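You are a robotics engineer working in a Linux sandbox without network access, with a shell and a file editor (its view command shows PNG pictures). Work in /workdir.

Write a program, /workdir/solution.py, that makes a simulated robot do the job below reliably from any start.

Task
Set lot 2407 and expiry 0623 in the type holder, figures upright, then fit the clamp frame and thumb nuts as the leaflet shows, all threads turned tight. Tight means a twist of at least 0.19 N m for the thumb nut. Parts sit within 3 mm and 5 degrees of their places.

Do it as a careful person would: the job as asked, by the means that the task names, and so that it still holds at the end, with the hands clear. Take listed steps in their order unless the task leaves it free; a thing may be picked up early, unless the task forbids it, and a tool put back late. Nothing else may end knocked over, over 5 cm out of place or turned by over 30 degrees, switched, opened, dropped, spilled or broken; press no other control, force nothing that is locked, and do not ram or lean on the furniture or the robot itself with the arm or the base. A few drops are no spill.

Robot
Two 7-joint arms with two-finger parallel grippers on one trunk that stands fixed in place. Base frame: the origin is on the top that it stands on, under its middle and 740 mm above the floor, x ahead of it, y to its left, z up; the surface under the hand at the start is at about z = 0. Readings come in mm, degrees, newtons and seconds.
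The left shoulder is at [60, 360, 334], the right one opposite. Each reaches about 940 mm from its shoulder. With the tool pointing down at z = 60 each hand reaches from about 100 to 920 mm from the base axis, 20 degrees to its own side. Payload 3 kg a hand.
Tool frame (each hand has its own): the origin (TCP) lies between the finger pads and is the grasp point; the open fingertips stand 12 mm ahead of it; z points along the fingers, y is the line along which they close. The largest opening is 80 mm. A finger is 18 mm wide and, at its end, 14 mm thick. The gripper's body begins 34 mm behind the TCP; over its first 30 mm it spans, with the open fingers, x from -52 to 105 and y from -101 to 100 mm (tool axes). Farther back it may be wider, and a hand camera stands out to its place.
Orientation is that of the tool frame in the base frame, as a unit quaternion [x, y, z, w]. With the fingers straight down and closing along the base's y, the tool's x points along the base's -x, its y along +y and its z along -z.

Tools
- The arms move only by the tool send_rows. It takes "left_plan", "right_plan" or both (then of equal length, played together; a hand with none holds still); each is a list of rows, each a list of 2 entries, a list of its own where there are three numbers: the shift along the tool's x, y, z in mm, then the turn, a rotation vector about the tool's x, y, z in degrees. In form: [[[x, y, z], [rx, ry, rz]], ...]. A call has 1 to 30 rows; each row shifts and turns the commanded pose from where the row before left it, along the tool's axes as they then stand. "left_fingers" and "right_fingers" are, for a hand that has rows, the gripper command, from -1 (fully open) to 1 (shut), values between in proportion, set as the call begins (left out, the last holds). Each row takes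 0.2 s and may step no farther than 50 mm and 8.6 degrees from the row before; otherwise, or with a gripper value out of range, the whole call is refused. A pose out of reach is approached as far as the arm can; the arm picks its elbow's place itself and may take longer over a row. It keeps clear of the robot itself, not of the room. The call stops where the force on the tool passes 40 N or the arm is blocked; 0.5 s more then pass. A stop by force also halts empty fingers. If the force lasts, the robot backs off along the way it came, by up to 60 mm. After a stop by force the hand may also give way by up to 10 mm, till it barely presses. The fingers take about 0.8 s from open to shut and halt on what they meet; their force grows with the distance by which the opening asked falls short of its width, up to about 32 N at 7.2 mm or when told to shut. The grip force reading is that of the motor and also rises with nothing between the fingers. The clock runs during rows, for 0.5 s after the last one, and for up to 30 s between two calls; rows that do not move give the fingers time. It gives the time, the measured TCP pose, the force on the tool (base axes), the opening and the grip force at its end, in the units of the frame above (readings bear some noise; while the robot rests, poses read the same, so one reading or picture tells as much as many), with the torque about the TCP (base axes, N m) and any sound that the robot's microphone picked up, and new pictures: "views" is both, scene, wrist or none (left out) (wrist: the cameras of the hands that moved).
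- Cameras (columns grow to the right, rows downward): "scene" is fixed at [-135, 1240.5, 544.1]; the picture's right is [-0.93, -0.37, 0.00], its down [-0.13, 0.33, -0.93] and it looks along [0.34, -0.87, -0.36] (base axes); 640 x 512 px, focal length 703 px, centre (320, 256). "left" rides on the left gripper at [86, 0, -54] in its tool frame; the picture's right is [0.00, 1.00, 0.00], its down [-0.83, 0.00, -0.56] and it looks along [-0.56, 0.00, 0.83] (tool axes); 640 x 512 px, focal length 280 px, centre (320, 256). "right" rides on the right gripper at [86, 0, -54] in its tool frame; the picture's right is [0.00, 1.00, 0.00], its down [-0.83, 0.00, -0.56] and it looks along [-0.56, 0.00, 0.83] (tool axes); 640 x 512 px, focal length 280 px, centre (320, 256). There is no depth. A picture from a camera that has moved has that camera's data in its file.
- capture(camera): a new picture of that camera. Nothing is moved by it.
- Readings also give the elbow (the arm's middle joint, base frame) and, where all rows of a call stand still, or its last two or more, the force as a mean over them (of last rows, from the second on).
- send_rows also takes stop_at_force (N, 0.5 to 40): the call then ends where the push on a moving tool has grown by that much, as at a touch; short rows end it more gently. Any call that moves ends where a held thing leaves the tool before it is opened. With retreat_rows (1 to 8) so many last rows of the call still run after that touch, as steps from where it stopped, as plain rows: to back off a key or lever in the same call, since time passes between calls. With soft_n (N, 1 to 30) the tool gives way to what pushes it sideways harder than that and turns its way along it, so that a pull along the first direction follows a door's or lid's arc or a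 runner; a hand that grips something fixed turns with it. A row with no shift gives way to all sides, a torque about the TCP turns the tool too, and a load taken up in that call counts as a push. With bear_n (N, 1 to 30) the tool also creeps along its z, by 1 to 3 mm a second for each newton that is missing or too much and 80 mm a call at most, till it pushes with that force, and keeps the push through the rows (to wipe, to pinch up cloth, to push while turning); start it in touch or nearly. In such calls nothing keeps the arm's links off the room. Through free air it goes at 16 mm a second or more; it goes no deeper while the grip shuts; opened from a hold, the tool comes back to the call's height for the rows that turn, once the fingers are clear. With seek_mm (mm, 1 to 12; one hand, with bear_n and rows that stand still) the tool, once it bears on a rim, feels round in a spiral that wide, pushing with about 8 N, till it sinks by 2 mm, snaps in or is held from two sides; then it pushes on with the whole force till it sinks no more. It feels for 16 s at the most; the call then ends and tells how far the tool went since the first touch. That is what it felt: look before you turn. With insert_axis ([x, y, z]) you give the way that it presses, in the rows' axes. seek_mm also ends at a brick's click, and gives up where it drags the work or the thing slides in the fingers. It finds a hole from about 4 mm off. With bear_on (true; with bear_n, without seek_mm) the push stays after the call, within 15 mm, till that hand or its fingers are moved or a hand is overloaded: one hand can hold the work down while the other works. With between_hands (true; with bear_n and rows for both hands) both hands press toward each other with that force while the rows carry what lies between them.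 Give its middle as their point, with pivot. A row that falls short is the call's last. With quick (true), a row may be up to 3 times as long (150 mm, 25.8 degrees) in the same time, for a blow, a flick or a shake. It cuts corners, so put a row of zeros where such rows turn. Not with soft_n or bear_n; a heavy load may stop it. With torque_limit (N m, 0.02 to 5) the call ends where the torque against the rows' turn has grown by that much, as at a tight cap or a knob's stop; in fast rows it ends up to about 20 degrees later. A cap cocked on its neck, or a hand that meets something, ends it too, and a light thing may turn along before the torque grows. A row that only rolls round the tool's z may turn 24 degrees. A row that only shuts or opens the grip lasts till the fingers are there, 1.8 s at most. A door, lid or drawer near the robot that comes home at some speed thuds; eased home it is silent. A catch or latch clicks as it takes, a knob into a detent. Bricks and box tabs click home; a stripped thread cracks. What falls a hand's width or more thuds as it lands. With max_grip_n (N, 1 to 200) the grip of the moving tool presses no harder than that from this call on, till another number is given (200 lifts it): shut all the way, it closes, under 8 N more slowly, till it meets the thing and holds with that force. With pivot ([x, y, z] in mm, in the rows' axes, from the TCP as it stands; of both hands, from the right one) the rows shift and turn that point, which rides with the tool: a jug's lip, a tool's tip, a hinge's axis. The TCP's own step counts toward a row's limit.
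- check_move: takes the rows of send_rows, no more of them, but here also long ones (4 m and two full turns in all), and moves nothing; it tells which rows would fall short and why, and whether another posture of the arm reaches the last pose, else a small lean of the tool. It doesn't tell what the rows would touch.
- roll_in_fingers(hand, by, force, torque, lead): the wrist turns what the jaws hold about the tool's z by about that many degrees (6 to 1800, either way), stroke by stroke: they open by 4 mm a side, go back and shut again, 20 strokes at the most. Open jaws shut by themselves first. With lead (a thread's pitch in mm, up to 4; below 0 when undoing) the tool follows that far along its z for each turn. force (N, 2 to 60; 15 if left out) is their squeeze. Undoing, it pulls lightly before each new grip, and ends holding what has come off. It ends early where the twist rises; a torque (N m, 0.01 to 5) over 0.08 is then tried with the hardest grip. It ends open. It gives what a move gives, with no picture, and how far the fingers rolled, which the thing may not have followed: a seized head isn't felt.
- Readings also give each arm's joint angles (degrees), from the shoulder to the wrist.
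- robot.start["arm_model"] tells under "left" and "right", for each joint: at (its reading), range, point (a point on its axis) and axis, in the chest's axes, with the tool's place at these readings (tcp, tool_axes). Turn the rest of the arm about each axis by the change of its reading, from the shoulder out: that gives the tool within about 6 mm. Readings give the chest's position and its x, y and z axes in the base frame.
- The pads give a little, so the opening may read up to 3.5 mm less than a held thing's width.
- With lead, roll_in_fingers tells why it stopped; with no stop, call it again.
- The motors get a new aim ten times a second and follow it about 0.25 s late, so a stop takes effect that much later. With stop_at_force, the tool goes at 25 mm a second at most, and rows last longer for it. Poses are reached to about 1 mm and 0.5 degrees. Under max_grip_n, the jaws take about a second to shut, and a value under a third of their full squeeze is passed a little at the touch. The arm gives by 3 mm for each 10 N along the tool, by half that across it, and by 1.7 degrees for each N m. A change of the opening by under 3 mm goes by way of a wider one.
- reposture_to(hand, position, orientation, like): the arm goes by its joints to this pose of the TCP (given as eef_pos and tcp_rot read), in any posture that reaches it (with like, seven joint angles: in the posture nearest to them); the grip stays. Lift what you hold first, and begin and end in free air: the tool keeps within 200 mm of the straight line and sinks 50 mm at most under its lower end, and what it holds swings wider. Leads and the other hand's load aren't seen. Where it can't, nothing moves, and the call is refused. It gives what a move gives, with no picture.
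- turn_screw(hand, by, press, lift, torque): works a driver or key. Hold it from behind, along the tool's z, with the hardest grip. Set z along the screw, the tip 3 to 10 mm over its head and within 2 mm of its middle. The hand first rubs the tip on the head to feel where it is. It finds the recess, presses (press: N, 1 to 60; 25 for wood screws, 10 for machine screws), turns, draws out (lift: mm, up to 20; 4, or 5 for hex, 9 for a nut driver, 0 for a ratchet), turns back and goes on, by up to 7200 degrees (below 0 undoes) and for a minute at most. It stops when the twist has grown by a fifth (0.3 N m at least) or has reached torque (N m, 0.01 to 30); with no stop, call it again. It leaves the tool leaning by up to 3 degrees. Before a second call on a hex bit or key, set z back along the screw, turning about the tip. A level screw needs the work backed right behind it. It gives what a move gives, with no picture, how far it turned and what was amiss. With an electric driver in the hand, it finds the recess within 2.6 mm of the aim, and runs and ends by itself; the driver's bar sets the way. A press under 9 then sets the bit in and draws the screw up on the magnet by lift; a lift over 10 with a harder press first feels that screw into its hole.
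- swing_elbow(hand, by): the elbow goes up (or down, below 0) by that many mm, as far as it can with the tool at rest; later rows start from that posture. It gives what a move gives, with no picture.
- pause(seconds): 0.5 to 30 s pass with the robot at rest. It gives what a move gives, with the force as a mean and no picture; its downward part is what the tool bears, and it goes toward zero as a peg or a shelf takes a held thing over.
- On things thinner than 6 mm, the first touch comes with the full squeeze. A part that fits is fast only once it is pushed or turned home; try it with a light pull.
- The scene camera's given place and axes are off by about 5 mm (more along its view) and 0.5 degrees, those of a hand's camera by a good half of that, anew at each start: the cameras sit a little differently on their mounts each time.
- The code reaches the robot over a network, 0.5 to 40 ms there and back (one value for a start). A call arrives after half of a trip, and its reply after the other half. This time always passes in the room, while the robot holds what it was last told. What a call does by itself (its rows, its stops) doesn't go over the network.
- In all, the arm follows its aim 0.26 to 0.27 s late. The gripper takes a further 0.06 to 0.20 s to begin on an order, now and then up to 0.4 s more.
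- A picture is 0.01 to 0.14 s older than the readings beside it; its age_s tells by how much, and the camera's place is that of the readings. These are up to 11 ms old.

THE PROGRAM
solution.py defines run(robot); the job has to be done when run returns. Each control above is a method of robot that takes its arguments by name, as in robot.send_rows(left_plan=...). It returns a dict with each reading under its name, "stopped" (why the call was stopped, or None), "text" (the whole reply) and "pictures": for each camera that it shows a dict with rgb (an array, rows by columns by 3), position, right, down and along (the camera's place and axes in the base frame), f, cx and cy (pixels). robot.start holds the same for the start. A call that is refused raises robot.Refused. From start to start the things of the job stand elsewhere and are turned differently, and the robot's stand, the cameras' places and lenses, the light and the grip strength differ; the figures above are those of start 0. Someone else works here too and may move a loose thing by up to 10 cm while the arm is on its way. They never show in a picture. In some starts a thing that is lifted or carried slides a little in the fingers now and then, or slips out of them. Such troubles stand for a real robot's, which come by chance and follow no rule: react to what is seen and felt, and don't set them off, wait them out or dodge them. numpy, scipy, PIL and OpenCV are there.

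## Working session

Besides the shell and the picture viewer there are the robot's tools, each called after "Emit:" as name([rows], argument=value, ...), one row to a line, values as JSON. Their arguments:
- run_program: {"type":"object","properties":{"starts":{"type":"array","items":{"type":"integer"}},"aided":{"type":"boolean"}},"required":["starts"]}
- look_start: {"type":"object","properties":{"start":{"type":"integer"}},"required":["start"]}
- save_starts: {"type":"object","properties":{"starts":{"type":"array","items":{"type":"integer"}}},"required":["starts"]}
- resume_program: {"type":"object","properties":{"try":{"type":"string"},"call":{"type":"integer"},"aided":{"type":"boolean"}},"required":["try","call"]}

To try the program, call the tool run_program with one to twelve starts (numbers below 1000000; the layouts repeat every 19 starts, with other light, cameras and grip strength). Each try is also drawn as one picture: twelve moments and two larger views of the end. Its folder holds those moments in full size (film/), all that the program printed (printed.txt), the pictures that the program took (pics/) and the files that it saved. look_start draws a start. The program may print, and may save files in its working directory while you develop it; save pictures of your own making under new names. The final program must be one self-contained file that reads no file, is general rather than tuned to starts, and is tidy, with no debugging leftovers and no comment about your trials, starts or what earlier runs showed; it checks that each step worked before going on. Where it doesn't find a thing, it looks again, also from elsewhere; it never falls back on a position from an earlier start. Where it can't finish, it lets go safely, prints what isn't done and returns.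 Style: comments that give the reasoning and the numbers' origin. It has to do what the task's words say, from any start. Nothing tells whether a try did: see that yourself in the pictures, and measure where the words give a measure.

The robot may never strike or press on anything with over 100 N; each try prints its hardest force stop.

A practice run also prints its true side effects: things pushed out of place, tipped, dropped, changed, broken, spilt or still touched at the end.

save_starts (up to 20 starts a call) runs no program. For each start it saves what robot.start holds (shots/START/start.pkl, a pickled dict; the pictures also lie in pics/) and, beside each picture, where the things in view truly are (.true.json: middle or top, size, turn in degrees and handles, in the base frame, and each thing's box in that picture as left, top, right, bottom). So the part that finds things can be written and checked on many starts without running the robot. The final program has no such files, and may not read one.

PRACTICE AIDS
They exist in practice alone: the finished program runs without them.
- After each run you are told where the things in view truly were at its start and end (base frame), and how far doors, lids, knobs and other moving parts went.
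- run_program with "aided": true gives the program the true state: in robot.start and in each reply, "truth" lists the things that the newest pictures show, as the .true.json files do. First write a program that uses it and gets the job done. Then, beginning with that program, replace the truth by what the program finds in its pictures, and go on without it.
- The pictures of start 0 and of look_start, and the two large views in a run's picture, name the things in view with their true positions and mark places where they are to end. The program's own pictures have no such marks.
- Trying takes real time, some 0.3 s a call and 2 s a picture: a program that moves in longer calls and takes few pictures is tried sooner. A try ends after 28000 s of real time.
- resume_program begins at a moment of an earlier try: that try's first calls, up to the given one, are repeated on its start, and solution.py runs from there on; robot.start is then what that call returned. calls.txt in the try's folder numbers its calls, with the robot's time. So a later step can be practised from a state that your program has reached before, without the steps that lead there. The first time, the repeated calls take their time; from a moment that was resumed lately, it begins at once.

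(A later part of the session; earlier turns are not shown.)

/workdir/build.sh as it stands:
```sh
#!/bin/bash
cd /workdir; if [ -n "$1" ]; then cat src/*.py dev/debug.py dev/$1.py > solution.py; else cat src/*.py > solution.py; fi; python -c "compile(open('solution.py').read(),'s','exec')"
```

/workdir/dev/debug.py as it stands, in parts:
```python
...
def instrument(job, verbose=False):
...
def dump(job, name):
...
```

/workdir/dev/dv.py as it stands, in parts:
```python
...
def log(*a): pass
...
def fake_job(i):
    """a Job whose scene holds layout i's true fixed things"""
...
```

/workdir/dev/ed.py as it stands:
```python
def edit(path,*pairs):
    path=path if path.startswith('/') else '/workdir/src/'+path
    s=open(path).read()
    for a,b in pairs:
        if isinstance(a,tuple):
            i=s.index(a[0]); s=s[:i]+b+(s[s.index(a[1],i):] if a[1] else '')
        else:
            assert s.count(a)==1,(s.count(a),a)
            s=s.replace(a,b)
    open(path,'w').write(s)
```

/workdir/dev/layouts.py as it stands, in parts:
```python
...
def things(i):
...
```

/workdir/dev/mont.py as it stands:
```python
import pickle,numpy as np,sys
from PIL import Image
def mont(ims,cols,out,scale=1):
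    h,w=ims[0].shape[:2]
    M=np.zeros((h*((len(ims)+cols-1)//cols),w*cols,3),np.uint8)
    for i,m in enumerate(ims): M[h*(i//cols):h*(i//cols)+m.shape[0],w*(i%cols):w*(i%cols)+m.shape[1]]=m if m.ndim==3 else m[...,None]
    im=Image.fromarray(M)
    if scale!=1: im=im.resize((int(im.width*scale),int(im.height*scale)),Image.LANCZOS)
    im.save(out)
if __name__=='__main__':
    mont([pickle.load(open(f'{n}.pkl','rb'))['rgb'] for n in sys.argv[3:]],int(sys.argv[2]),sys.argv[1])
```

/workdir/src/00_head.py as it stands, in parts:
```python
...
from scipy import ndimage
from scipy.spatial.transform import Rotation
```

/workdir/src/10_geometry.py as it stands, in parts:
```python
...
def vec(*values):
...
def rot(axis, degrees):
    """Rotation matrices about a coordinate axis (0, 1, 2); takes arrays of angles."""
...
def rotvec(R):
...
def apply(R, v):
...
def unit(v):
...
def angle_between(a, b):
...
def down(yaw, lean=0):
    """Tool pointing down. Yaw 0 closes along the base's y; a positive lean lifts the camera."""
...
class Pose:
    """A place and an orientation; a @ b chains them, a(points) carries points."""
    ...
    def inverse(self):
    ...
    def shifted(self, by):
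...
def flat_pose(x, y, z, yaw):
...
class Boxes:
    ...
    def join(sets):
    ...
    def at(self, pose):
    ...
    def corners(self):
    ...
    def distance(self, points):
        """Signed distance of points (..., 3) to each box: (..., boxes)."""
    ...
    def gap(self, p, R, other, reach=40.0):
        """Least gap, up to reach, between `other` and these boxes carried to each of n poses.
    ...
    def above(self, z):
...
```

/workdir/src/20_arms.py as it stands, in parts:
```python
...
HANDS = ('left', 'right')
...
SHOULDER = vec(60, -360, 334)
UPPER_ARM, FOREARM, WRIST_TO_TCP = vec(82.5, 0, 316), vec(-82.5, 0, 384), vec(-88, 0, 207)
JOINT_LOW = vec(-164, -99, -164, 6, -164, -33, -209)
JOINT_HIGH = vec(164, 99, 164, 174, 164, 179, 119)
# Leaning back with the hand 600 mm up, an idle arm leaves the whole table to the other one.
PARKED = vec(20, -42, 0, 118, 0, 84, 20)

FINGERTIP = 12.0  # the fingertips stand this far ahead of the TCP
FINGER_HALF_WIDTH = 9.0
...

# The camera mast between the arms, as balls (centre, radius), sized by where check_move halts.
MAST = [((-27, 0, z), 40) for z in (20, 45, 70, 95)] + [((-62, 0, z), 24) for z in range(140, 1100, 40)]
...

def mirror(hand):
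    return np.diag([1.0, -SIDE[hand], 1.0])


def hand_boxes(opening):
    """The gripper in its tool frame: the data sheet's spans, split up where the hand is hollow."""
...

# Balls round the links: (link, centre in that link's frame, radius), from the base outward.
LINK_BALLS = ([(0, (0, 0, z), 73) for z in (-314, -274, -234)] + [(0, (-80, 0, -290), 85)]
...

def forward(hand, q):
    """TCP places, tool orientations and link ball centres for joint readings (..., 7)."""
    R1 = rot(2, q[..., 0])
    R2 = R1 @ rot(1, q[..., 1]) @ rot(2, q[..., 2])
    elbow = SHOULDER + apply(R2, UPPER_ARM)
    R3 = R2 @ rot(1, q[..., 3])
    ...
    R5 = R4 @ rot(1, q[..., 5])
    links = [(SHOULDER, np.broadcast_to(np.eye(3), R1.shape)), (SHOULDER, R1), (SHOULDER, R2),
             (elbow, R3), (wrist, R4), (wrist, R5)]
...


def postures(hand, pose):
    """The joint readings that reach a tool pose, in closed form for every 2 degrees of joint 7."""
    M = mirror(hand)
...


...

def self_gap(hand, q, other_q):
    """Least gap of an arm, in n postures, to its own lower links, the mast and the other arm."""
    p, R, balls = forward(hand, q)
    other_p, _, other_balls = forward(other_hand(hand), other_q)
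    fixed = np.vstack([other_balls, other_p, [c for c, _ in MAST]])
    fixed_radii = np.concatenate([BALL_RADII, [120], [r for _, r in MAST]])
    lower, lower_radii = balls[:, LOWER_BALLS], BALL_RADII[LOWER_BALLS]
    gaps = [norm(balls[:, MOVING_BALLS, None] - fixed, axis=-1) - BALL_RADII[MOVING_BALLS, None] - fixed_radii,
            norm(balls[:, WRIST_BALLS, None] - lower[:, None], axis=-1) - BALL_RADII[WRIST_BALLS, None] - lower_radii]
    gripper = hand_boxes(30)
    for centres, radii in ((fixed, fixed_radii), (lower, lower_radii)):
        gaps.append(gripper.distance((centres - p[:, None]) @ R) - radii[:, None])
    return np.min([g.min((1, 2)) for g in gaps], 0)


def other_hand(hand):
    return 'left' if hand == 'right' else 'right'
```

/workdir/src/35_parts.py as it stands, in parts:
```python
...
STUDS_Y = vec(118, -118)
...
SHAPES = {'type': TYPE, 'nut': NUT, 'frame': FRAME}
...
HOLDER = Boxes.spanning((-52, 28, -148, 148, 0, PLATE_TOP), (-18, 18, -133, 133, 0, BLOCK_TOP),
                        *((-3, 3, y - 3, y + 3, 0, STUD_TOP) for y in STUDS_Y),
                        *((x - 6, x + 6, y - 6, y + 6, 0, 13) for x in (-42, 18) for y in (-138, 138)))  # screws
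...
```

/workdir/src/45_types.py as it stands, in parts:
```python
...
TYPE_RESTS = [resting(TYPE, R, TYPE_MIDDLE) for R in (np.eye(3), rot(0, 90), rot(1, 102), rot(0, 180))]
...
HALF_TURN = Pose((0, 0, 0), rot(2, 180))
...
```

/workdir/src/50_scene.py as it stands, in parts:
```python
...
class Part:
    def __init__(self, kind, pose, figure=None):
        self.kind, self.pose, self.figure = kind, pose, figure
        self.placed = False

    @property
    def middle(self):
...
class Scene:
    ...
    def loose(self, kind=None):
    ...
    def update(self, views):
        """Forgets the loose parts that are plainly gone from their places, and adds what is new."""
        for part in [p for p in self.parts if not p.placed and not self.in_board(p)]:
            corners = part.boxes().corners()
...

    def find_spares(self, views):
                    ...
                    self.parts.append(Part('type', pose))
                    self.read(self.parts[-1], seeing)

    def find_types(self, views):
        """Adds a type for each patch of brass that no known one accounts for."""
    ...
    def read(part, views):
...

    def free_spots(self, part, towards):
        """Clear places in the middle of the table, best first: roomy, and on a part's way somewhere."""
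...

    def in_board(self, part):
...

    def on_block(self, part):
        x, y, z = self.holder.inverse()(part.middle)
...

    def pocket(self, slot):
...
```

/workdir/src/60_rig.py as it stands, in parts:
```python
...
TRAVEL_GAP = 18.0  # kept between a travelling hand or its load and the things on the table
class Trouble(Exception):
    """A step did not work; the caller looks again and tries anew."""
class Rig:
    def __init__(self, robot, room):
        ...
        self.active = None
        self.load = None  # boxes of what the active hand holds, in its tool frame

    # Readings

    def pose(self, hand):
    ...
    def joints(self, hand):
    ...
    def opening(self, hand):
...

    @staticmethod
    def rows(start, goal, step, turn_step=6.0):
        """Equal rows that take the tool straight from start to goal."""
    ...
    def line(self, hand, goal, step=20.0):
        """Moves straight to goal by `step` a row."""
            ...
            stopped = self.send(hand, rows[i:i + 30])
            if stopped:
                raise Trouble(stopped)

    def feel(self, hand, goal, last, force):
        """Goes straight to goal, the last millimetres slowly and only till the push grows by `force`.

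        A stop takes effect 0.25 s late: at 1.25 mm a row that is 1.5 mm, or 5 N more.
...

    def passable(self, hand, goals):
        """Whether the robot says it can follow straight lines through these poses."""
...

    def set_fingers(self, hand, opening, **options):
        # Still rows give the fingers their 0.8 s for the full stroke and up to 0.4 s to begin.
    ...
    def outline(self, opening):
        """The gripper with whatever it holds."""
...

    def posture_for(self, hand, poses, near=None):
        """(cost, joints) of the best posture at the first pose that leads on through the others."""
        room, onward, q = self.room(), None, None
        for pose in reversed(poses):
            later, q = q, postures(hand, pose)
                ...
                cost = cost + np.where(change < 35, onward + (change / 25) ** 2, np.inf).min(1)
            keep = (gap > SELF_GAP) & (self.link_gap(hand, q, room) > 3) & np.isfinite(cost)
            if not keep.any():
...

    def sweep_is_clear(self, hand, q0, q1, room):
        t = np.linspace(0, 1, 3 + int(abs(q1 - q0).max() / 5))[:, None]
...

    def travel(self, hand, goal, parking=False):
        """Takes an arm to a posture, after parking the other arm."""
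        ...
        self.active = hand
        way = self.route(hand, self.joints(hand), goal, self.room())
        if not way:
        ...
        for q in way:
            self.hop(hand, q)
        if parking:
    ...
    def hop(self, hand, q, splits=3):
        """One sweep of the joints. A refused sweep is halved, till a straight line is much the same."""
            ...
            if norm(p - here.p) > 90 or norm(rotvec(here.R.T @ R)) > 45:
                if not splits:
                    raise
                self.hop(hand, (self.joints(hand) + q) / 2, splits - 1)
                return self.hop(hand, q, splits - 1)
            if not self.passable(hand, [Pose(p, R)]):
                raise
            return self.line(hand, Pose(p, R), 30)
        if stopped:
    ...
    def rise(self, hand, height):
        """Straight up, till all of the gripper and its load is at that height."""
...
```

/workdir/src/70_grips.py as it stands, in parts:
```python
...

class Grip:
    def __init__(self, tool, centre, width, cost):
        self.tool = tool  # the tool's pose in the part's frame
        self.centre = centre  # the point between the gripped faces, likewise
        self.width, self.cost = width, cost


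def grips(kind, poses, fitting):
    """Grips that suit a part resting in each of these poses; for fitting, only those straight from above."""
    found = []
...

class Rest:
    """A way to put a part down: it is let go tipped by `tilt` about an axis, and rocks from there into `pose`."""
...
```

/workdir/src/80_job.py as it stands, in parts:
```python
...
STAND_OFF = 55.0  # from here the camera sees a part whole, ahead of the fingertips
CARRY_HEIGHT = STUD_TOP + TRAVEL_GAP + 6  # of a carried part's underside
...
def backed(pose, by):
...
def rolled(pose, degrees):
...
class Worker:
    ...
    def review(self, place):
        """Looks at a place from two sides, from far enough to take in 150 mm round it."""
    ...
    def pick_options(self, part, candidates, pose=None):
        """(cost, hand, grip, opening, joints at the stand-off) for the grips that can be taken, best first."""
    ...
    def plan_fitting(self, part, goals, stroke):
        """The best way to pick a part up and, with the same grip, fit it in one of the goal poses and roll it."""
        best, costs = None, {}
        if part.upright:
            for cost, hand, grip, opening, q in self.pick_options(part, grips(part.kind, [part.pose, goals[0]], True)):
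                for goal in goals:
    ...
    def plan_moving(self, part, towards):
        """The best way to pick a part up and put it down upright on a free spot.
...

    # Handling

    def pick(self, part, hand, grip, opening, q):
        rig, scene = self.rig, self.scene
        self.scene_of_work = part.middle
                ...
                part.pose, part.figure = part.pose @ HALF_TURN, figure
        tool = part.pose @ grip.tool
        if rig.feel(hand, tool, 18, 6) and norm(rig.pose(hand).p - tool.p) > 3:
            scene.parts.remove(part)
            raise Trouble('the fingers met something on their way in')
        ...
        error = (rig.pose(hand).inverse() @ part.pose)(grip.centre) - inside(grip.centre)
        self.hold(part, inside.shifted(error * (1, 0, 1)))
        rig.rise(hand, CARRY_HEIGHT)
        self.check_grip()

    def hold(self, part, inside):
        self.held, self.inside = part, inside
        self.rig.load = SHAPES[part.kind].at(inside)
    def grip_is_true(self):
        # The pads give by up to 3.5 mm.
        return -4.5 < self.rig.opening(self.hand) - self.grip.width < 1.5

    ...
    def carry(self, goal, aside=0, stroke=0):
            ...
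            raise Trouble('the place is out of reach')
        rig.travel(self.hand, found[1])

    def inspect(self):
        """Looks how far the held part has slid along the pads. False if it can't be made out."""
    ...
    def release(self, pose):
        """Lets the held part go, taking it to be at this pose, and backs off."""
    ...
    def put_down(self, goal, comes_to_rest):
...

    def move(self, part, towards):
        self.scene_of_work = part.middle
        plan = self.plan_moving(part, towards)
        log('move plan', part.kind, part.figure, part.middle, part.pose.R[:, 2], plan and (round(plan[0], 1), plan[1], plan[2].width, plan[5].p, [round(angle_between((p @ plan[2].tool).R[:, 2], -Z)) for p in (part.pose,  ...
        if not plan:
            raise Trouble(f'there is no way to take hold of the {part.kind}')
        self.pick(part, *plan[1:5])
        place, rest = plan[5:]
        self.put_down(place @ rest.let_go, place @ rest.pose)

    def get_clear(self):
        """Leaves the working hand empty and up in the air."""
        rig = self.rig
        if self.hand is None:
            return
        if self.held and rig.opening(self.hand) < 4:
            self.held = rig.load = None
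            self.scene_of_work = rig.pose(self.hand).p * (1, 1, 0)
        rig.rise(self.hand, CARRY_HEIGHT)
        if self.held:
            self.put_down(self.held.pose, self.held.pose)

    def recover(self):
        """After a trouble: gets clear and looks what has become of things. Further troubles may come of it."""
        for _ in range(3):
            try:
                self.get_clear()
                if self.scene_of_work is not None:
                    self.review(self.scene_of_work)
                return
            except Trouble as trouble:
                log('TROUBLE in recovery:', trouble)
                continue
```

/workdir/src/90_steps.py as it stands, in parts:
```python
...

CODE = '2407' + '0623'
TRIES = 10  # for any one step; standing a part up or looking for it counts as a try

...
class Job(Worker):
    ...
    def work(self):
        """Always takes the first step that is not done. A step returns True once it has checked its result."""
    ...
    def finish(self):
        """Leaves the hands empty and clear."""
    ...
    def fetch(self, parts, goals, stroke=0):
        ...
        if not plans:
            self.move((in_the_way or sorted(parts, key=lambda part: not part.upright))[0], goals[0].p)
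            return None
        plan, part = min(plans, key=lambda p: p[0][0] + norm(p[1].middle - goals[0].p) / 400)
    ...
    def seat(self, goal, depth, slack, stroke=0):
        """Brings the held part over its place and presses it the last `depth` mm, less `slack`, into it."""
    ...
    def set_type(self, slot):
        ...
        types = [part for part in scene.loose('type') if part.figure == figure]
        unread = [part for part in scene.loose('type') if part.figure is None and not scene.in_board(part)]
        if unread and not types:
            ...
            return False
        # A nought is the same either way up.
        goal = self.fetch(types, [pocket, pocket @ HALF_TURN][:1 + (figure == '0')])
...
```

```bash
cd /workdir && python - <<'E'
import sys; sys.path.insert(0,'/workdir/dev')
from ed import edit
edit('20_arms.py',
(("# The camera mast between","def mirror"),
'''# The camera mast between the arms, as balls (centre, radius). These and the balls round the links
# are sized by where check_move halts, which is 30 mm short of the robot's own body.
MAST = [((-10, 0, 30), 32), ((-20, 0, 70), 28)] + [((-62, 0, z), 24) for z in range(110, 1100, 40)]
SELF_GAP, SELF_GAP_EASY = 26.0, 55.0


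'''),
(("# Balls round the links","def forward"),
'''# Balls round the links: (link, centre in that link's frame, radius), from the base to the gripper.
LINK_BALLS = ([(0, (0, 0, -284), 79), (0, (-80, 0, -290), 85)]
              + [(0, (0, 0, z), 69) for z in (-234, -190, -140, -90)]
              + [(1, (0, y, 0), 68) for y in (-65, 0, 65)]
              + [(2, c, 64) for c in ((0, 0, 110), (0, 0, 190), (30, 0, 270))]
              + [(3, (0, y, 0), 62) for y in (-55, 55)]
              + [(3, (-82.5, 0, z), 62) for z in (90, 160)]
              + [(4, (0, 0, -140), 68), (4, (0, 0, -70), 72), (4, (0, 0, 0), 72)]
              + [(4, (0, 70, -80), 42), (4, (0, 82, 0), 44)]  # the wrist is held from one side
              + [(5, (-88, 0, -10), 46), (5, (-88, 0, 50), 55)]
              + [(6, (-9, 0, -60), 44), (6, (0, -76, -61), 27), (6, (0, 76, -61), 27),
                 (6, (90, 0, -62), 21), (6, (0, 0, -20), 26)])
BALL_LINKS, BALL_RADII = (np.array([ball[k] for ball in LINK_BALLS]) for k in (0, 2))


'''),
(("    links = [(SHOULDER","def postures"),
'''    tcp, R6 = wrist + apply(R5, WRIST_TO_TCP), R5 @ rot(2, q[..., 6])
    links = [(SHOULDER, np.broadcast_to(np.eye(3), R1.shape)), (SHOULDER, R1), (SHOULDER, R2),
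             (elbow, R3), (wrist, R4), (wrist, R5), (tcp, R6)]
    M = mirror(hand)  # the links themselves are alike on both arms, so they are mirrored twice
    balls = np.stack([links[k][0] + apply(links[k][1], M @ c) for k, c, _ in LINK_BALLS], -2)
    return tcp @ M, M @ R6 @ M, balls @ M


'''),
(("def self_gap","def other_hand"),
'''def self_gap(hand, q, other_q):
    """Least gap of an arm, in n postures, to its own lower links, the mast and the other arm."""
    balls = forward(hand, q)[2]
    fixed = np.vstack([forward(other_hand(hand), other_q)[2], [c for c, _ in MAST]])
    fixed_radii = np.concatenate([BALL_RADII, [r for _, r in MAST]])
    moving, wrist, lower = BALL_LINKS >= 2, BALL_LINKS >= 4, BALL_LINKS <= 2
    to_others = norm(balls[:, moving, None] - fixed, axis=-1) - BALL_RADII[moving, None] - fixed_radii
    to_itself = norm(balls[:, wrist, None] - balls[:, None, lower], axis=-1) - BALL_RADII[wrist, None] - BALL_RADII[lower]
    return np.minimum(to_others.min((1, 2)), to_itself.min((1, 2)))


def link_gap(hand, q, room):
    """Least gap of an arm's moving links, without the gripper, to the things in the room."""
    arm = (BALL_LINKS >= 2) & (BALL_LINKS <= 5)
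    return (room.distance(forward(hand, q)[2][:, arm]).min(-1) - BALL_RADII[arm]).min(1)


'''))
edit('60_rig.py',
("        self.load = None  # boxes of what the active hand holds, in its tool frame\n",
"""        self.load = None  # boxes of what the active hand holds, in its tool frame
        self.shunned = []  # (hand, tool pose) that the robot would not go to
        self.random = np.random.default_rng(0)
"""),
("""            if stopped:
                raise Trouble(stopped)

    def feel""","""            if stopped:
                raise Trouble(stopped)
        if norm(self.pose(hand).p - goal.p) > 4:
            raise self.shun(hand, goal)

    def feel"""),
(("    def passable","    def set_fingers"),
'''    def check_way(self, hand, goals):
        """Asks the robot whether it can follow straight lines through these poses."""
        poses = [self.pose(hand)] + goals
        rows = [self.rows(a, b, 4000, 360)[0] for a, b in zip(poses, poses[1:])]
        if 'fall short' in self.robot.check_move(**{f'{hand}_plan': rows})['text']:
            raise self.shun(hand, goals[-1])

    def shun(self, hand, pose):
        """Keeps later plans away from a pose. Returns the trouble to raise."""
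        self.shunned.append((hand, pose))
        log('SHUN', hand, pose.p, round(pose.yaw), pose.R[:, 2], self.joints(hand).round())
        return Trouble(f'the {hand} arm does not get there')

'''),
(("    @staticmethod\n    def link_gap","    def posture_for"),""),
("""        room, onward, q = self.room(), None, None
""","""        for (arm, bad), pose in product(self.shunned, poses):
            if arm == hand and norm(pose.p - bad.p) < 3.5 and norm(rotvec(bad.R.T @ pose.R)) < 8:
                return None
        room, onward, q = self.room(), None, None
"""),
("(self.link_gap(hand, q, room) > 3)","(link_gap(hand, q, room) > 3)"),
(("    def sweep_is_clear","    def travel("),
'''    def sweep_is_clear(self, hand, room, q0, q1, to_anywhere=False):
        """Whether the joints can go straight from q0 to q1. A tight spot is put up with if it is where
        the sweep begins, or where it has to end."""
        t = np.linspace(0, 1, 3 + int(abs(q1 - q0).max() / 4))[:, None]
        q = q0 + t * (q1 - q0)
        p, R, _ = forward(hand, q)
        along = unit(p[-1] - p[0])
        nearest = p[0] + np.clip((p - p[0]) @ along, 0, norm(p[-1] - p[0]))[:, None] * along
        # reposture_to takes a way of its own once the tool strays 200 mm or sinks 50 mm.
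        if norm(p - nearest, axis=1).max() > 160 or p[:, 2].min() < min(p[0, 2], p[-1, 2]) - 35:
            return False
        for gaps, wanted in ((self.outline(self.opening(hand)).gap(p, R, room), TRAVEL_GAP),
                             (link_gap(hand, q, room), TRAVEL_GAP),
                             (self_gap(hand, q, self.joints(other_hand(hand))), 40.0)):
            if gaps.min() < min(wanted, gaps[0] - 1, np.inf if to_anywhere else gaps[-1] - 1):
                return False
        return True

    def open_air(self, hand, q0, q1, spread):
        """A random posture, roughly between two others, with the hand well over the table."""
        share, pull = self.random.random((2, 60, 1))
        q = q0 + share * (q1 - q0)
        q[:, :6] += pull * (RAISED[:6] - q[:, :6])
        q = np.clip(q + self.random.normal(0, spread, q.shape), JOINT_LOW + 10, JOINT_HIGH - 10)
        p = forward(hand, q)[0]
        return q[(abs(p - (330, 0, 380)) < (200, 600, 260)).all(1).argmax()]

    def route(self, hand, start, goal):
        """Postures that lead from start to goal. Trees of clear sweeps grow from both ends till they meet."""
        clear = partial(self.sweep_is_clear, hand, self.room())
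        trees = [[start]], [[goal]]  # a tree is a list of ways from its root
        way = [start, goal] if clear(start, goal) else None
        for attempt in range(600):
            if way:
                break
            mine, theirs = trees[attempt % 2], trees[1 - attempt % 2]
            target = self.open_air(hand, start, goal, min(3 + attempt / 4, 45))
            stem = min(mine, key=lambda known: norm(known[-1] - target))
            steps = (stem[-1] + share * (target - stem[-1]) for share in (1, 0.4, 0.12))
            q = next((q for q in steps if clear(stem[-1], q, to_anywhere=True)), None)
            if q is not None:
                mine.append(stem + [q])
                for other in sorted(theirs, key=lambda known: norm(known[-1] - q))[:3]:
                    if not way and clear(q, other[-1]):
                        way = (mine[-1] + other[::-1])[::(1, -1)[attempt % 2]]
        if not way:
            raise self.shun(hand, Pose(*forward(hand, goal)[:2]))
        stops = [0]
        while stops[-1] < len(way) - 1:  # leave out what isn't needed
            stops.append(next(i for i in range(len(way) - 1, 0, -1) if i == stops[-1] + 1 or clear(way[stops[-1]], way[i])))
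        return [way[i] for i in stops[1:]]

'''),
(("        way = self.route(hand, self.joints","            self.hop(hand, q)"),"        for q in self.route(hand, self.joints(hand), goal):\n"),
(("                if not splits:","            return self.line(hand, Pose(p, R), 30)"),
'''                if not splits:
                    raise self.shun(hand, Pose(p, R)) from None
                self.hop(hand, (self.joints(hand) + q) / 2, splits - 1)
                return self.hop(hand, q, splits - 1)
            self.check_way(hand, [Pose(p, R)])
'''))
edit('20_arms.py',("PARKED = vec(20, -42, 0, 118, 0, 84, 20)\n","PARKED = vec(20, -42, 0, 118, 0, 84, 20)\nRAISED = vec(25, -15, 0, 135, 0, 60, 25)  # pointing down from 350 mm over the table\n"))
edit('60_rig.py',("RAISED[:6] - q","RAISED[:6] - q"))
E
cat > /tmp/route.py <<'E'
import sys; sys.path.insert(0,'/workdir/dev')
from dv import *
import time
print(forward('right',RAISED)[:2])
rng=np.random.default_rng(int(sys.argv[1])); res=[]
for i in (0,6,13,3):
    job,T=fake_job(i); rig=job.rig; room=job.scene.room()
    def sample(hand):
        while True:
            pose=Pose((rng.uniform(90,480),rng.uniform(-500,520),rng.uniform(60,110)),down(rng.uniform(-180,180),rng.choice([-35,0,0,20,40,55])))
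            if hand_boxes(30).gap(pose.p[None],pose.R[None],room)[0]<12: continue
            f=rig.posture_for(hand,[pose,pose@Pose((0,0,40))])
            if f: return f
    for h in HANDS: rig.reading[f'{h}_finger_gap']=30
    for n in range(30):
        hand=HANDS[n%2]; c,a=sample(hand); b=PARKED if n%3==0 else sample(hand)[1]; t0=time.time()
        try: w=rig.route(hand,a,b); L=sum(abs(x-y).max() for x,y in zip([a]+w,w))/abs(a-b).max(); assert np.allclose(w[-1],b)
        except Trouble: w=[]; L=0; print('FAIL',i,hand,a.round(),b.round(),round(c,1))
        res.append((len(w),time.time()-t0,L))
res=np.array(res); print(np.bincount(res[:,0].astype(int)),np.percentile(res[:,1],[50,90,99,100]),np.percentile(res[:,2],[50,90,99,100]))
E
python /tmp/route.py 0
```

```text
(array([ 476.63, -165.72,  333.03]), array([[-1.,  0.,  0.],
       [ 0.,  1.,  0.],
       [-0.,  0., -1.]]))
[ 0 60 52  4  3  1] [0.01 0.26 1.14 1.76] [1.   1.4  1.9  2.34]
```

```bash
cd /workdir && python - <<'E'
import sys; sys.path.insert(0,'/workdir/dev')
from ed import edit
edit('20_arms.py',("RAISED = vec(25, -15, 0, 135, 0, 60, 25)  # pointing down from 350 mm over the table","RAISED = vec(30, -27, 0, 147, 0, 60, 30)  # pointing down from 330 mm over the table"))
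edit('70_grips.py',
(("class Grip:","def grips("),
'''class Grip:
    def __init__(self, tool, centre, width, cost, give=4.5):
        self.tool = tool  # the tool's pose in the part's frame
        self.centre = centre  # the point between the gripped faces, likewise
        self.width, self.cost = width, cost
        self.give = give  # how much less the opening may read; the pads give by up to 3.5 mm


'''),
("class Rest:",
'''def loose_grips(kind, pose):
    """Holds that will do for dragging a part: also across its corners, and with the ends of the pads."""
    found = []
    for grip, askew, back in product(grips(kind, [pose], False), range(-45, 46, 15) if kind == 'type' else (0,), (0, 5)):
        centre, tool = pose(grip.centre), pose @ grip.tool
        tool = flat_pose(*centre, askew) @ tool.shifted(-centre - back * unit(tool.R[:, 2] * (1, 1, 0)))
        extra = 0.2 * abs(askew)
        found.append(Grip(pose.inverse() @ tool, grip.centre, grip.width + extra, grip.cost + abs(askew) / 15 + back / 4, 7 + extra))
    return found


class Rest:'''))
edit('80_job.py',
("""        if part.upright:
            for cost""","""        if part.upright:
            for cost"""),
("    # Handling\n\n    def pick(self, part, hand, grip, opening, q):\n",
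'''    def plan_dragging(self, part):
        """The best way to take some hold of a part and slide it into the open."""
        standing, plans = self.scene.room(part).above(part.boxes().corners()[:, 2].min() + 1), []
        for cost, hand, grip, opening, q in self.pick_options(part, loose_grips(part.kind, part.pose))[:8]:
            tool = part.pose @ grip.tool
            for angle, length in product(range(0, 360, 20), (40, 70)):
                way = np.linspace(0, length, 8)[:, None] * rot(2, angle)[:, 0]
                gaps = [boxes.gap(pose.p + way, np.tile(pose.R, (len(way), 1, 1)), standing)
                        for boxes, pose in ((SHAPES[part.kind], part.pose), (hand_boxes(opening), tool))]
                if all(g.min() >= min(g[0] - 0.3, 4) for g in gaps):
                    end = tool.shifted(way[-1])
                    found = self.rig.posture_for(hand, [backed(tool, STAND_OFF), tool, end, backed(end, STAND_OFF)])
                    crowding = self.scene.crowding(part, (part.middle + way[-1])[None])[0]
                    if found and crowding < self.scene.crowding(part, part.middle[None])[0] - 0.3:
                        plans.append((cost + found[0] + 2 * crowding, hand, grip, opening, found[1], way[-1]))
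        return min(plans, key=lambda plan: plan[0], default=None)

    # Handling

    def take(self, part, hand, grip, opening, q):
'''),
("""        tool = part.pose @ grip.tool
        if rig.feel(hand, tool, 18, 6) and""","""        tool = part.pose @ grip.tool
        rig.check_way(hand, [backed(tool, 3), backed(tool, 0)])
        if rig.feel(hand, tool, 18, 6) and"""),
("""        self.hold(part, inside.shifted(error * (1, 0, 1)))
        rig.rise(hand, CARRY_HEIGHT)
""","""        self.hold(part, inside.shifted(error * (1, 0, 1)))

    def pick(self, part, *how):
        self.take(part, *how)
        self.rig.rise(self.hand, CARRY_HEIGHT)
"""),
("""        # The pads give by up to 3.5 mm.
        return -4.5 <""","""        return -self.grip.give <"""),
("""        rig.travel(self.hand, found[1])
""","""        rig.travel(self.hand, found[1])
        rig.check_way(self.hand, way[1:])
"""),
(("    def move(self, part, towards):","    def get_clear"),
'''    def move(self, part, towards):
        plan = self.plan_moving(part, towards)
        log('move plan', part.kind, part.figure, part.middle, part.pose.R[:, 2], plan and (round(plan[0], 1), plan[1], plan[2].width, plan[5].p, [round(angle_between((p @ plan[2].tool).R[:, 2], -Z)) for p in (part.pose, plan[5] @ plan[6].let_go)], round(angle_between(plan[6].let_go.R[:, 2], Z))))
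        if plan:
            self.pick(part, *plan[1:5])
            place, rest = plan[5:]
            self.put_down(place @ rest.let_go, place @ rest.pose)
        return bool(plan)

    def drag(self, part):
        plan = self.plan_dragging(part)
        log('drag plan', part.kind, part.figure, part.middle, plan and (round(plan[0], 1), plan[1], plan[2].width, plan[5], round(angle_between((part.pose @ plan[2].tool).R[:, 2], -Z))))
        if plan:
            self.take(part, *plan[1:5])
            part.pose = part.pose.shifted(plan[5])
            self.rig.line(self.hand, self.rig.aims[self.hand].shifted(plan[5] + Z), 5)
            self.release(part.pose)
            self.rig.rise(self.hand, CARRY_HEIGHT)
            self.review(part.middle)
        return bool(plan)

    def bring_out(self, parts, towards):
        """Gets one of these parts upright and into the open, or a step nearer to that."""
        def distance(other):
            return min(norm(other.middle - part.middle) for part in parts)

        neighbours = [other for other in self.scene.loose() if other not in parts and distance(other) < 120
                      and not self.scene.is_spare(other) and other.kind != 'frame']
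        for group in (parts, sorted(neighbours, key=distance)):
            if any(self.move(part, towards) for part in group) or any(self.drag(part) for part in group):
                return
        self.rig.shunned.clear()
        self.scene_of_work = parts[0].middle
        raise Trouble(f'there is no way to take hold of the {parts[0].kind}')

'''))
edit('80_job.py',("[backed(tool, 3), backed(tool, 0)]","[tool]"))
edit('50_scene.py',
(("    def free_spots","    def on_block"),
'''    def crowding(self, part, spots):
        """How hard a part would be to get at in these places: for things round it, or the robot's own body."""
        low = self.room(part).above(1).distance(spots * (1, 1, 0) + 5 * Z).min(1)
        leaflet = self.fixed['leaflet'].distance(spots + 60 * Z).min(1)
        return (np.maximum(65 - low, 0) / 12 + np.maximum(150 - leaflet, 0) / 30
                + np.maximum(spots[:, 0] - 400, 0) / 60 + np.maximum(260 - spots[:, 0], 0) / 60)

    def free_spots(self, part, towards):
        """Clear places in the middle of the table, best first: roomy, and on a part's way somewhere."""
        spots = np.array(list(product(range(190, 481, 15), range(-420, 421, 15), (0.0,))))
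        cost = self.crowding(part, spots) + (norm(spots - part.middle, axis=1) + norm(spots - towards, axis=1)) / 200
        cost[self.room(part).above(1).distance(spots + 5 * Z).min(1) < 32] = np.inf
        cost[self.fixed['leaflet'].distance(spots + 60 * Z).min(1) < 112] = np.inf
        best = []
        while len(best) < 8 and np.isfinite(cost.min()):
            best.append((cost.min(), spots[cost.argmin()]))
            cost[norm(spots - best[-1][1], axis=1) < 50] = np.inf
        return best

    @staticmethod
    def is_spare(part):
        return part.spare

'''))
edit('50_scene.py',("""    @staticmethod
    def is_spare(part):
        return part.spare

""",""),
("        self.placed = False\n","        self.placed = False  # in the holder, or a spare in its socket\n"),
("if not p.placed and not self.in_board(p)]","if not p.placed]"),
("                    self.read(self.parts[-1], seeing)\n","                    self.read(self.parts[-1], seeing)\n                    self.parts[-1].placed = self.parts[-1].figure not in set(CODE)\n"),
("for part in [p for p in self.parts if not p.placed]:","for part in self.loose():"))
edit('80_job.py',("""if other not in parts and distance(other) < 120
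                      and not self.scene.is_spare(other) and other.kind != 'frame']""","""if other not in parts and other.kind != 'frame' and distance(other) < 120]"""))
edit('00_head.py',("from scipy.spatial.transform import Rotation\n","from scipy.spatial.transform import Rotation\n\nCODE = '2407' + '0623'\n"))
edit('90_steps.py',("CODE = '2407' + '0623'\nTRIES = 10","TRIES = 14"),
("            self.move((in_the_way or sorted(parts, key=lambda part: not part.upright))[0], goals[0].p)\n","            self.bring_out(in_the_way or sorted(parts, key=lambda part: not part.upright), goals[0].p)\n"),
(("        unread = [part","        # A nought"),
"""        unread = [part for part in scene.loose('type') if part.figure is None]
        if unread and not types:
            for part in [part for part in unread if part.upright][:1]:
                self.review(part.middle)
                if part.figure or part not in scene.parts:
                    return False
            self.bring_out(unread, pocket.p)
            return False
"""))
E
cat > /tmp/sim.py <<'E'
import sys; sys.path.insert(0,'/workdir/dev')
from dv import *
import time
seed=int(sys.argv[1]); jitter=float(sys.argv[2]); rng=np.random.default_rng(seed)
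for i in map(int,sys.argv[3:]):
    job,T=fake_job(i); sc=job.scene
    if i==6: sc.holder=flat_pose(259,-306,0,5); sc.fixed['holder']=HOLDER.at(sc.holder)
    if sc.holder is None: print(i,'no board'); continue
    for t in T:
        if 'figure' in t['name'] and t['tilt']>5:
            P=flat_pose(*t['centre'][:2],0,t['yaw']+90)@TYPE_RESTS[2] if t['tilt']>95 else flat_pose(*t['centre'][:2],0,rng.uniform(0,360))@TYPE_RESTS[1]
            sc.parts.append(Part('type',P))
    for p in sc.parts: p.placed=(abs(sc.board.inverse()(p.middle)[:2])<(48,98)).all() and p.kind=='type'
    t0=time.time(); print(i,end=': ')
    for k,part in enumerate(sc.loose()):
        keep=part.pose
        while jitter and part.kind!='frame':
            part.pose=flat_pose(*(keep.p[:2]+rng.uniform(40,100)*rot(2,rng.uniform(0,360))[:2,0]),keep.p[2] if not keep.R[2,2]>.97 else 0,rng.uniform(0,360))@Pose((0,0,0),keep.R)
            if SHAPES[part.kind].gap(part.pose.p[None],part.pose.R[None],sc.room(part).above(1))[0]>8 and min(norm(part.middle[:2]-b) for b in ((60,360),(60,-360),(-27,0)))>117 and part.middle[0]>60: break
        pk=sc.pocket(int(rng.integers(8))); seat=sc.holder.shifted(32*Z); st=sc.holder@Pose((0,rng.choice(STUDS_Y),40))
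        goals,stroke={'type':([pk],0),'frame':([seat,seat@HALF_TURN],0),'nut':([rolled(st,a) for a in range(0,360,30)],120)}[part.kind]
        out=f'{part.kind[0]}{part.middle[:2].round().astype(int)}'; n=0
        for n in range(5):
            plan=job.plan_fitting(part,goals,stroke)
            if plan: out+=f' F{plan[0]:.1f}'; break
            plan=job.plan_moving(part,goals[0].p)
            if plan: out+=f' M{plan[0]:.1f}'; part.pose=plan[5]@plan[6].pose; continue
            plan=job.plan_dragging(part)
            if plan: out+=f' D{plan[0]:.1f}w{plan[2].width:.0f}'; part.pose=part.pose.shifted(plan[5]); continue
            out+=' NONE'; break
        if n or 'NONE' in out or plan[0]>3: print(out,end='; ')
        part.pose=keep
    print(f'{time.time()-t0:.0f}s',flush=True)
E
(python /tmp/sim.py 0 0 0 1 2 3 4 5 6 7 8 > /tmp/s1.txt 2>&1 &  python /tmp/sim.py 0 0 9 10 11 12 13 14 15 16 > /tmp/s2.txt 2>&1; wait); cat /tmp/s1.txt /tmp/s2.txt
```

```text
0: t[170 505] M3.2 F3.2; t[223 257] D15.7w22 M5.7 F1.4; 31s
1: 18s
2: t[ 98 175] F3.6; t[188 274] M2.3 F2.1; t[312  81] M5.2 F1.4; 34s
3: t[218 246] M1.5 F1.4; t[ 95 -13] M2.1 F1.4; t[492  94] M1.2 F1.5; n[ 222 -415] F5.7; 56s
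4: t[572 257] M1.7 F1.6; 15s
5: t[300 437] F3.8; t[293 402] F4.2; 22s
6: t[329 176] F3.2; t[ 394 -270] F3.3; t[ 305 -189] F3.5; t[126 193] M1.9 F4.8; t[ 263 -157] D8.8w25 F3.4; f[ 283 -498] M3.7 M3.0 M3.0 M3.0 M3.0; n[ 128 -258] NONE; n[ 284 -250] NONE; t[267 -60] M4.8 F1.5; 91s
7: t[165 259] M3.2 F1.5; t[538 301] M1.7 F1.6; 43s
8: t[506 336] M1.7 F1.4; t[464 330] M1.7 F1.4; t[221 265] M1.6 M1.7 M1.7 M1.7 M1.7; 110s
9: t[207 311] F4.6; t[543 126] M1.1 F1.3; 25s
10: t[199 208] F3.6; t[307  30] NONE; t[187 -35] M5.0 F1.4; 23s
11: t[185 317] M3.9 M3.2 F3.3; t[268 469] F4.3; t[166 230] F3.5; n[ 134 -221] M1.9 F1.5; t[190 146] M7.3 M8.6 F1.5; 85s
12: t[340 509] F3.2; t[168 313] M4.8 F1.4; t[202 236] M1.5 F1.5; t[256 349] M1.9 M1.6 M1.6 M1.6 M1.6; n[300 -21] M2.4 F1.5; n[ 154 -219] F4.3; t[307 141] D8.7w25 M5.4 F1.5; 118s
13: t[187 323] M3.9 M2.9 M2.9 M2.9 M2.9; t[168 191] M1.8 M4.9 F1.5; t[217 269] M5.5 F1.5; 75s
14: t[266 229] F3.0; 18s
15: t[229 172] M1.8 F1.4; t[211 432] M2.7 M2.4 M2.4 M2.4 M2.4; 90s
16: t[461  75] M1.2 F1.6; 33s
```

```bash
cd /workdir && ls shots/6/pics runs/010_start6 runs/010_start6/film; python - <<'E'
import sys; sys.path.insert(0,'/workdir/dev')
from dv import *
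import layouts
for t in layouts.things(6): print(t['name'],t['centre'],t['yaw'],t['tilt'],end=' | ')
a=cv2.imread('/workdir/runs/010_start6/film/'+sorted(os.listdir('/workdir/runs/010_start6/film'))[1]); cv2.imwrite('/tmp/v/a.png',cv2.resize(a,None,fx=2,fy=2,interpolation=cv2.INTER_CUBIC))
E
```

```text
runs/010_start6:
calls.txt
film
film.png
log.txt
pics
printed.txt
solution.py

runs/010_start6/film:
00_0s.png
01_33s.png
02_76s.png
03_107s.png
04_147s.png
05_202s.png
06_308s.png
07_422s.png
08_519s.png
09_607s.png
10_748s.png
11_866s.png

shots/6/pics:
000_left.json
000_left.png
000_left.true.json
000_right.json
000_right.png
000_right.true.json
000_scene.json
000_scene.png
000_scene.true.json
figure four type [329.0, 176.0, 14.0] -134.0 0 | figure zero type [394.0, -270.0, 14.0] -35.0 0 | figure seven type [329.0, -325.0, 14.0] 113.0 0 | figure zero type [305.0, -189.0, 14.0] 8.0 0 | figure six type [267.0, -60.0, 7.0] -33.0 90 | figure two type [126.0, 193.0, 14.0] 177.0 0 | figure three type [263.0, -157.0, 14.0] -39.0 0 | blue clamp frame [283.0, -498.0, 18.0] -71.0 0 | thumb nut [128.0, -258.0, 9.0] -4.0 0 | thumb nut [284.0, -250.0, 9.0] -102.0 0 | frame rest [283.0, -498.0, 7.0] -71.0 0 | code leaflet [545.0, -175.0, 133.0] -91.0 0 | figure one type [364.0, -5.0, 22.0] -85.0 0 | figure five type [314.0, -9.0, 22.0] -85.0 0 | type board [340.0, -23.0, 7.0] -85.0 0 | magnifying glass [585.0, -700.0, 9.0] -70.0 0 | 
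```

View /tmp/v/a.png

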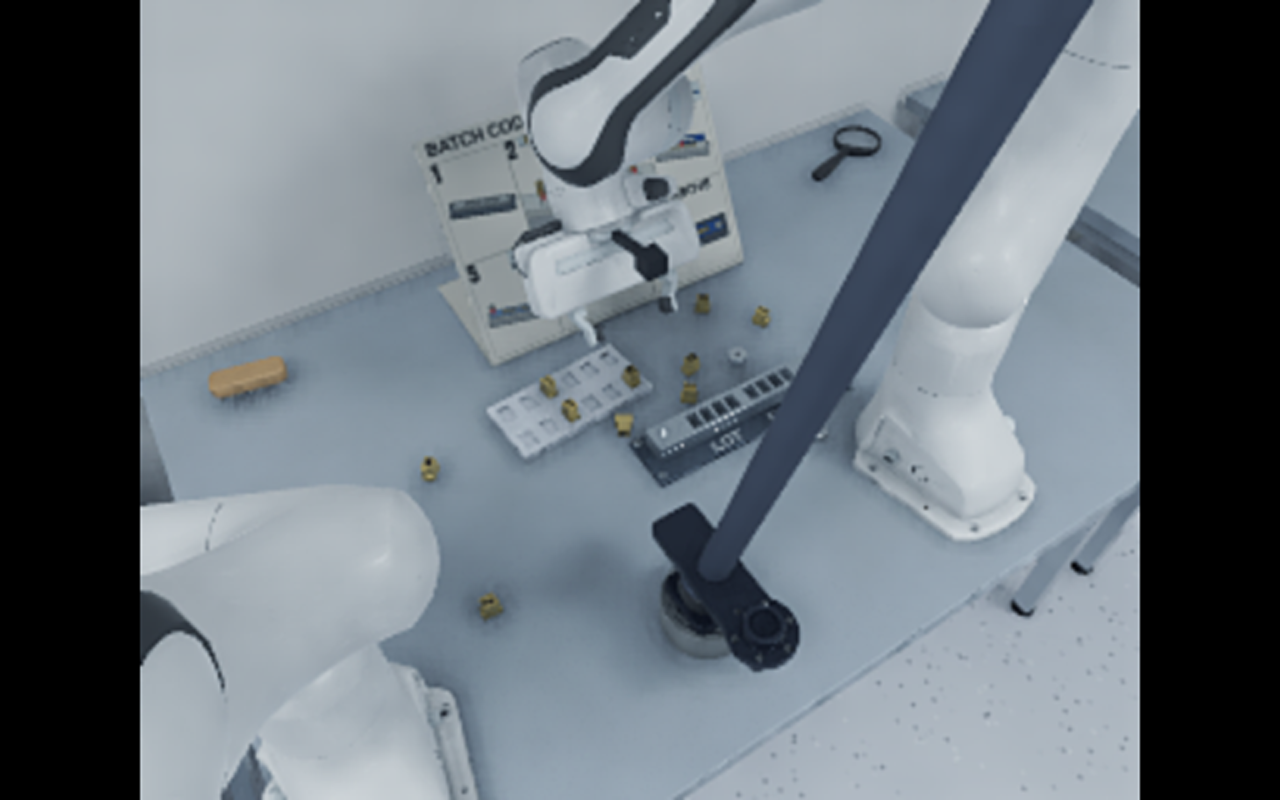

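```bash
cd /workdir && cat > dev/survey.py <<'E'
def run(robot):
    job = Job(robot); instrument(job)
    job.steps = dict(list(job.steps.items())[:2])
    try:
        job.work(); dump(job, 'survey'); job.finish()
    except Exception: log(traceback.format_exc()); print('EXCEPTION')
    print(''.join(sorted(p.figure or p.kind[0] for p in job.scene.parts)))
    finish(job)
E
./build.sh survey
```

```text
(no output)
```

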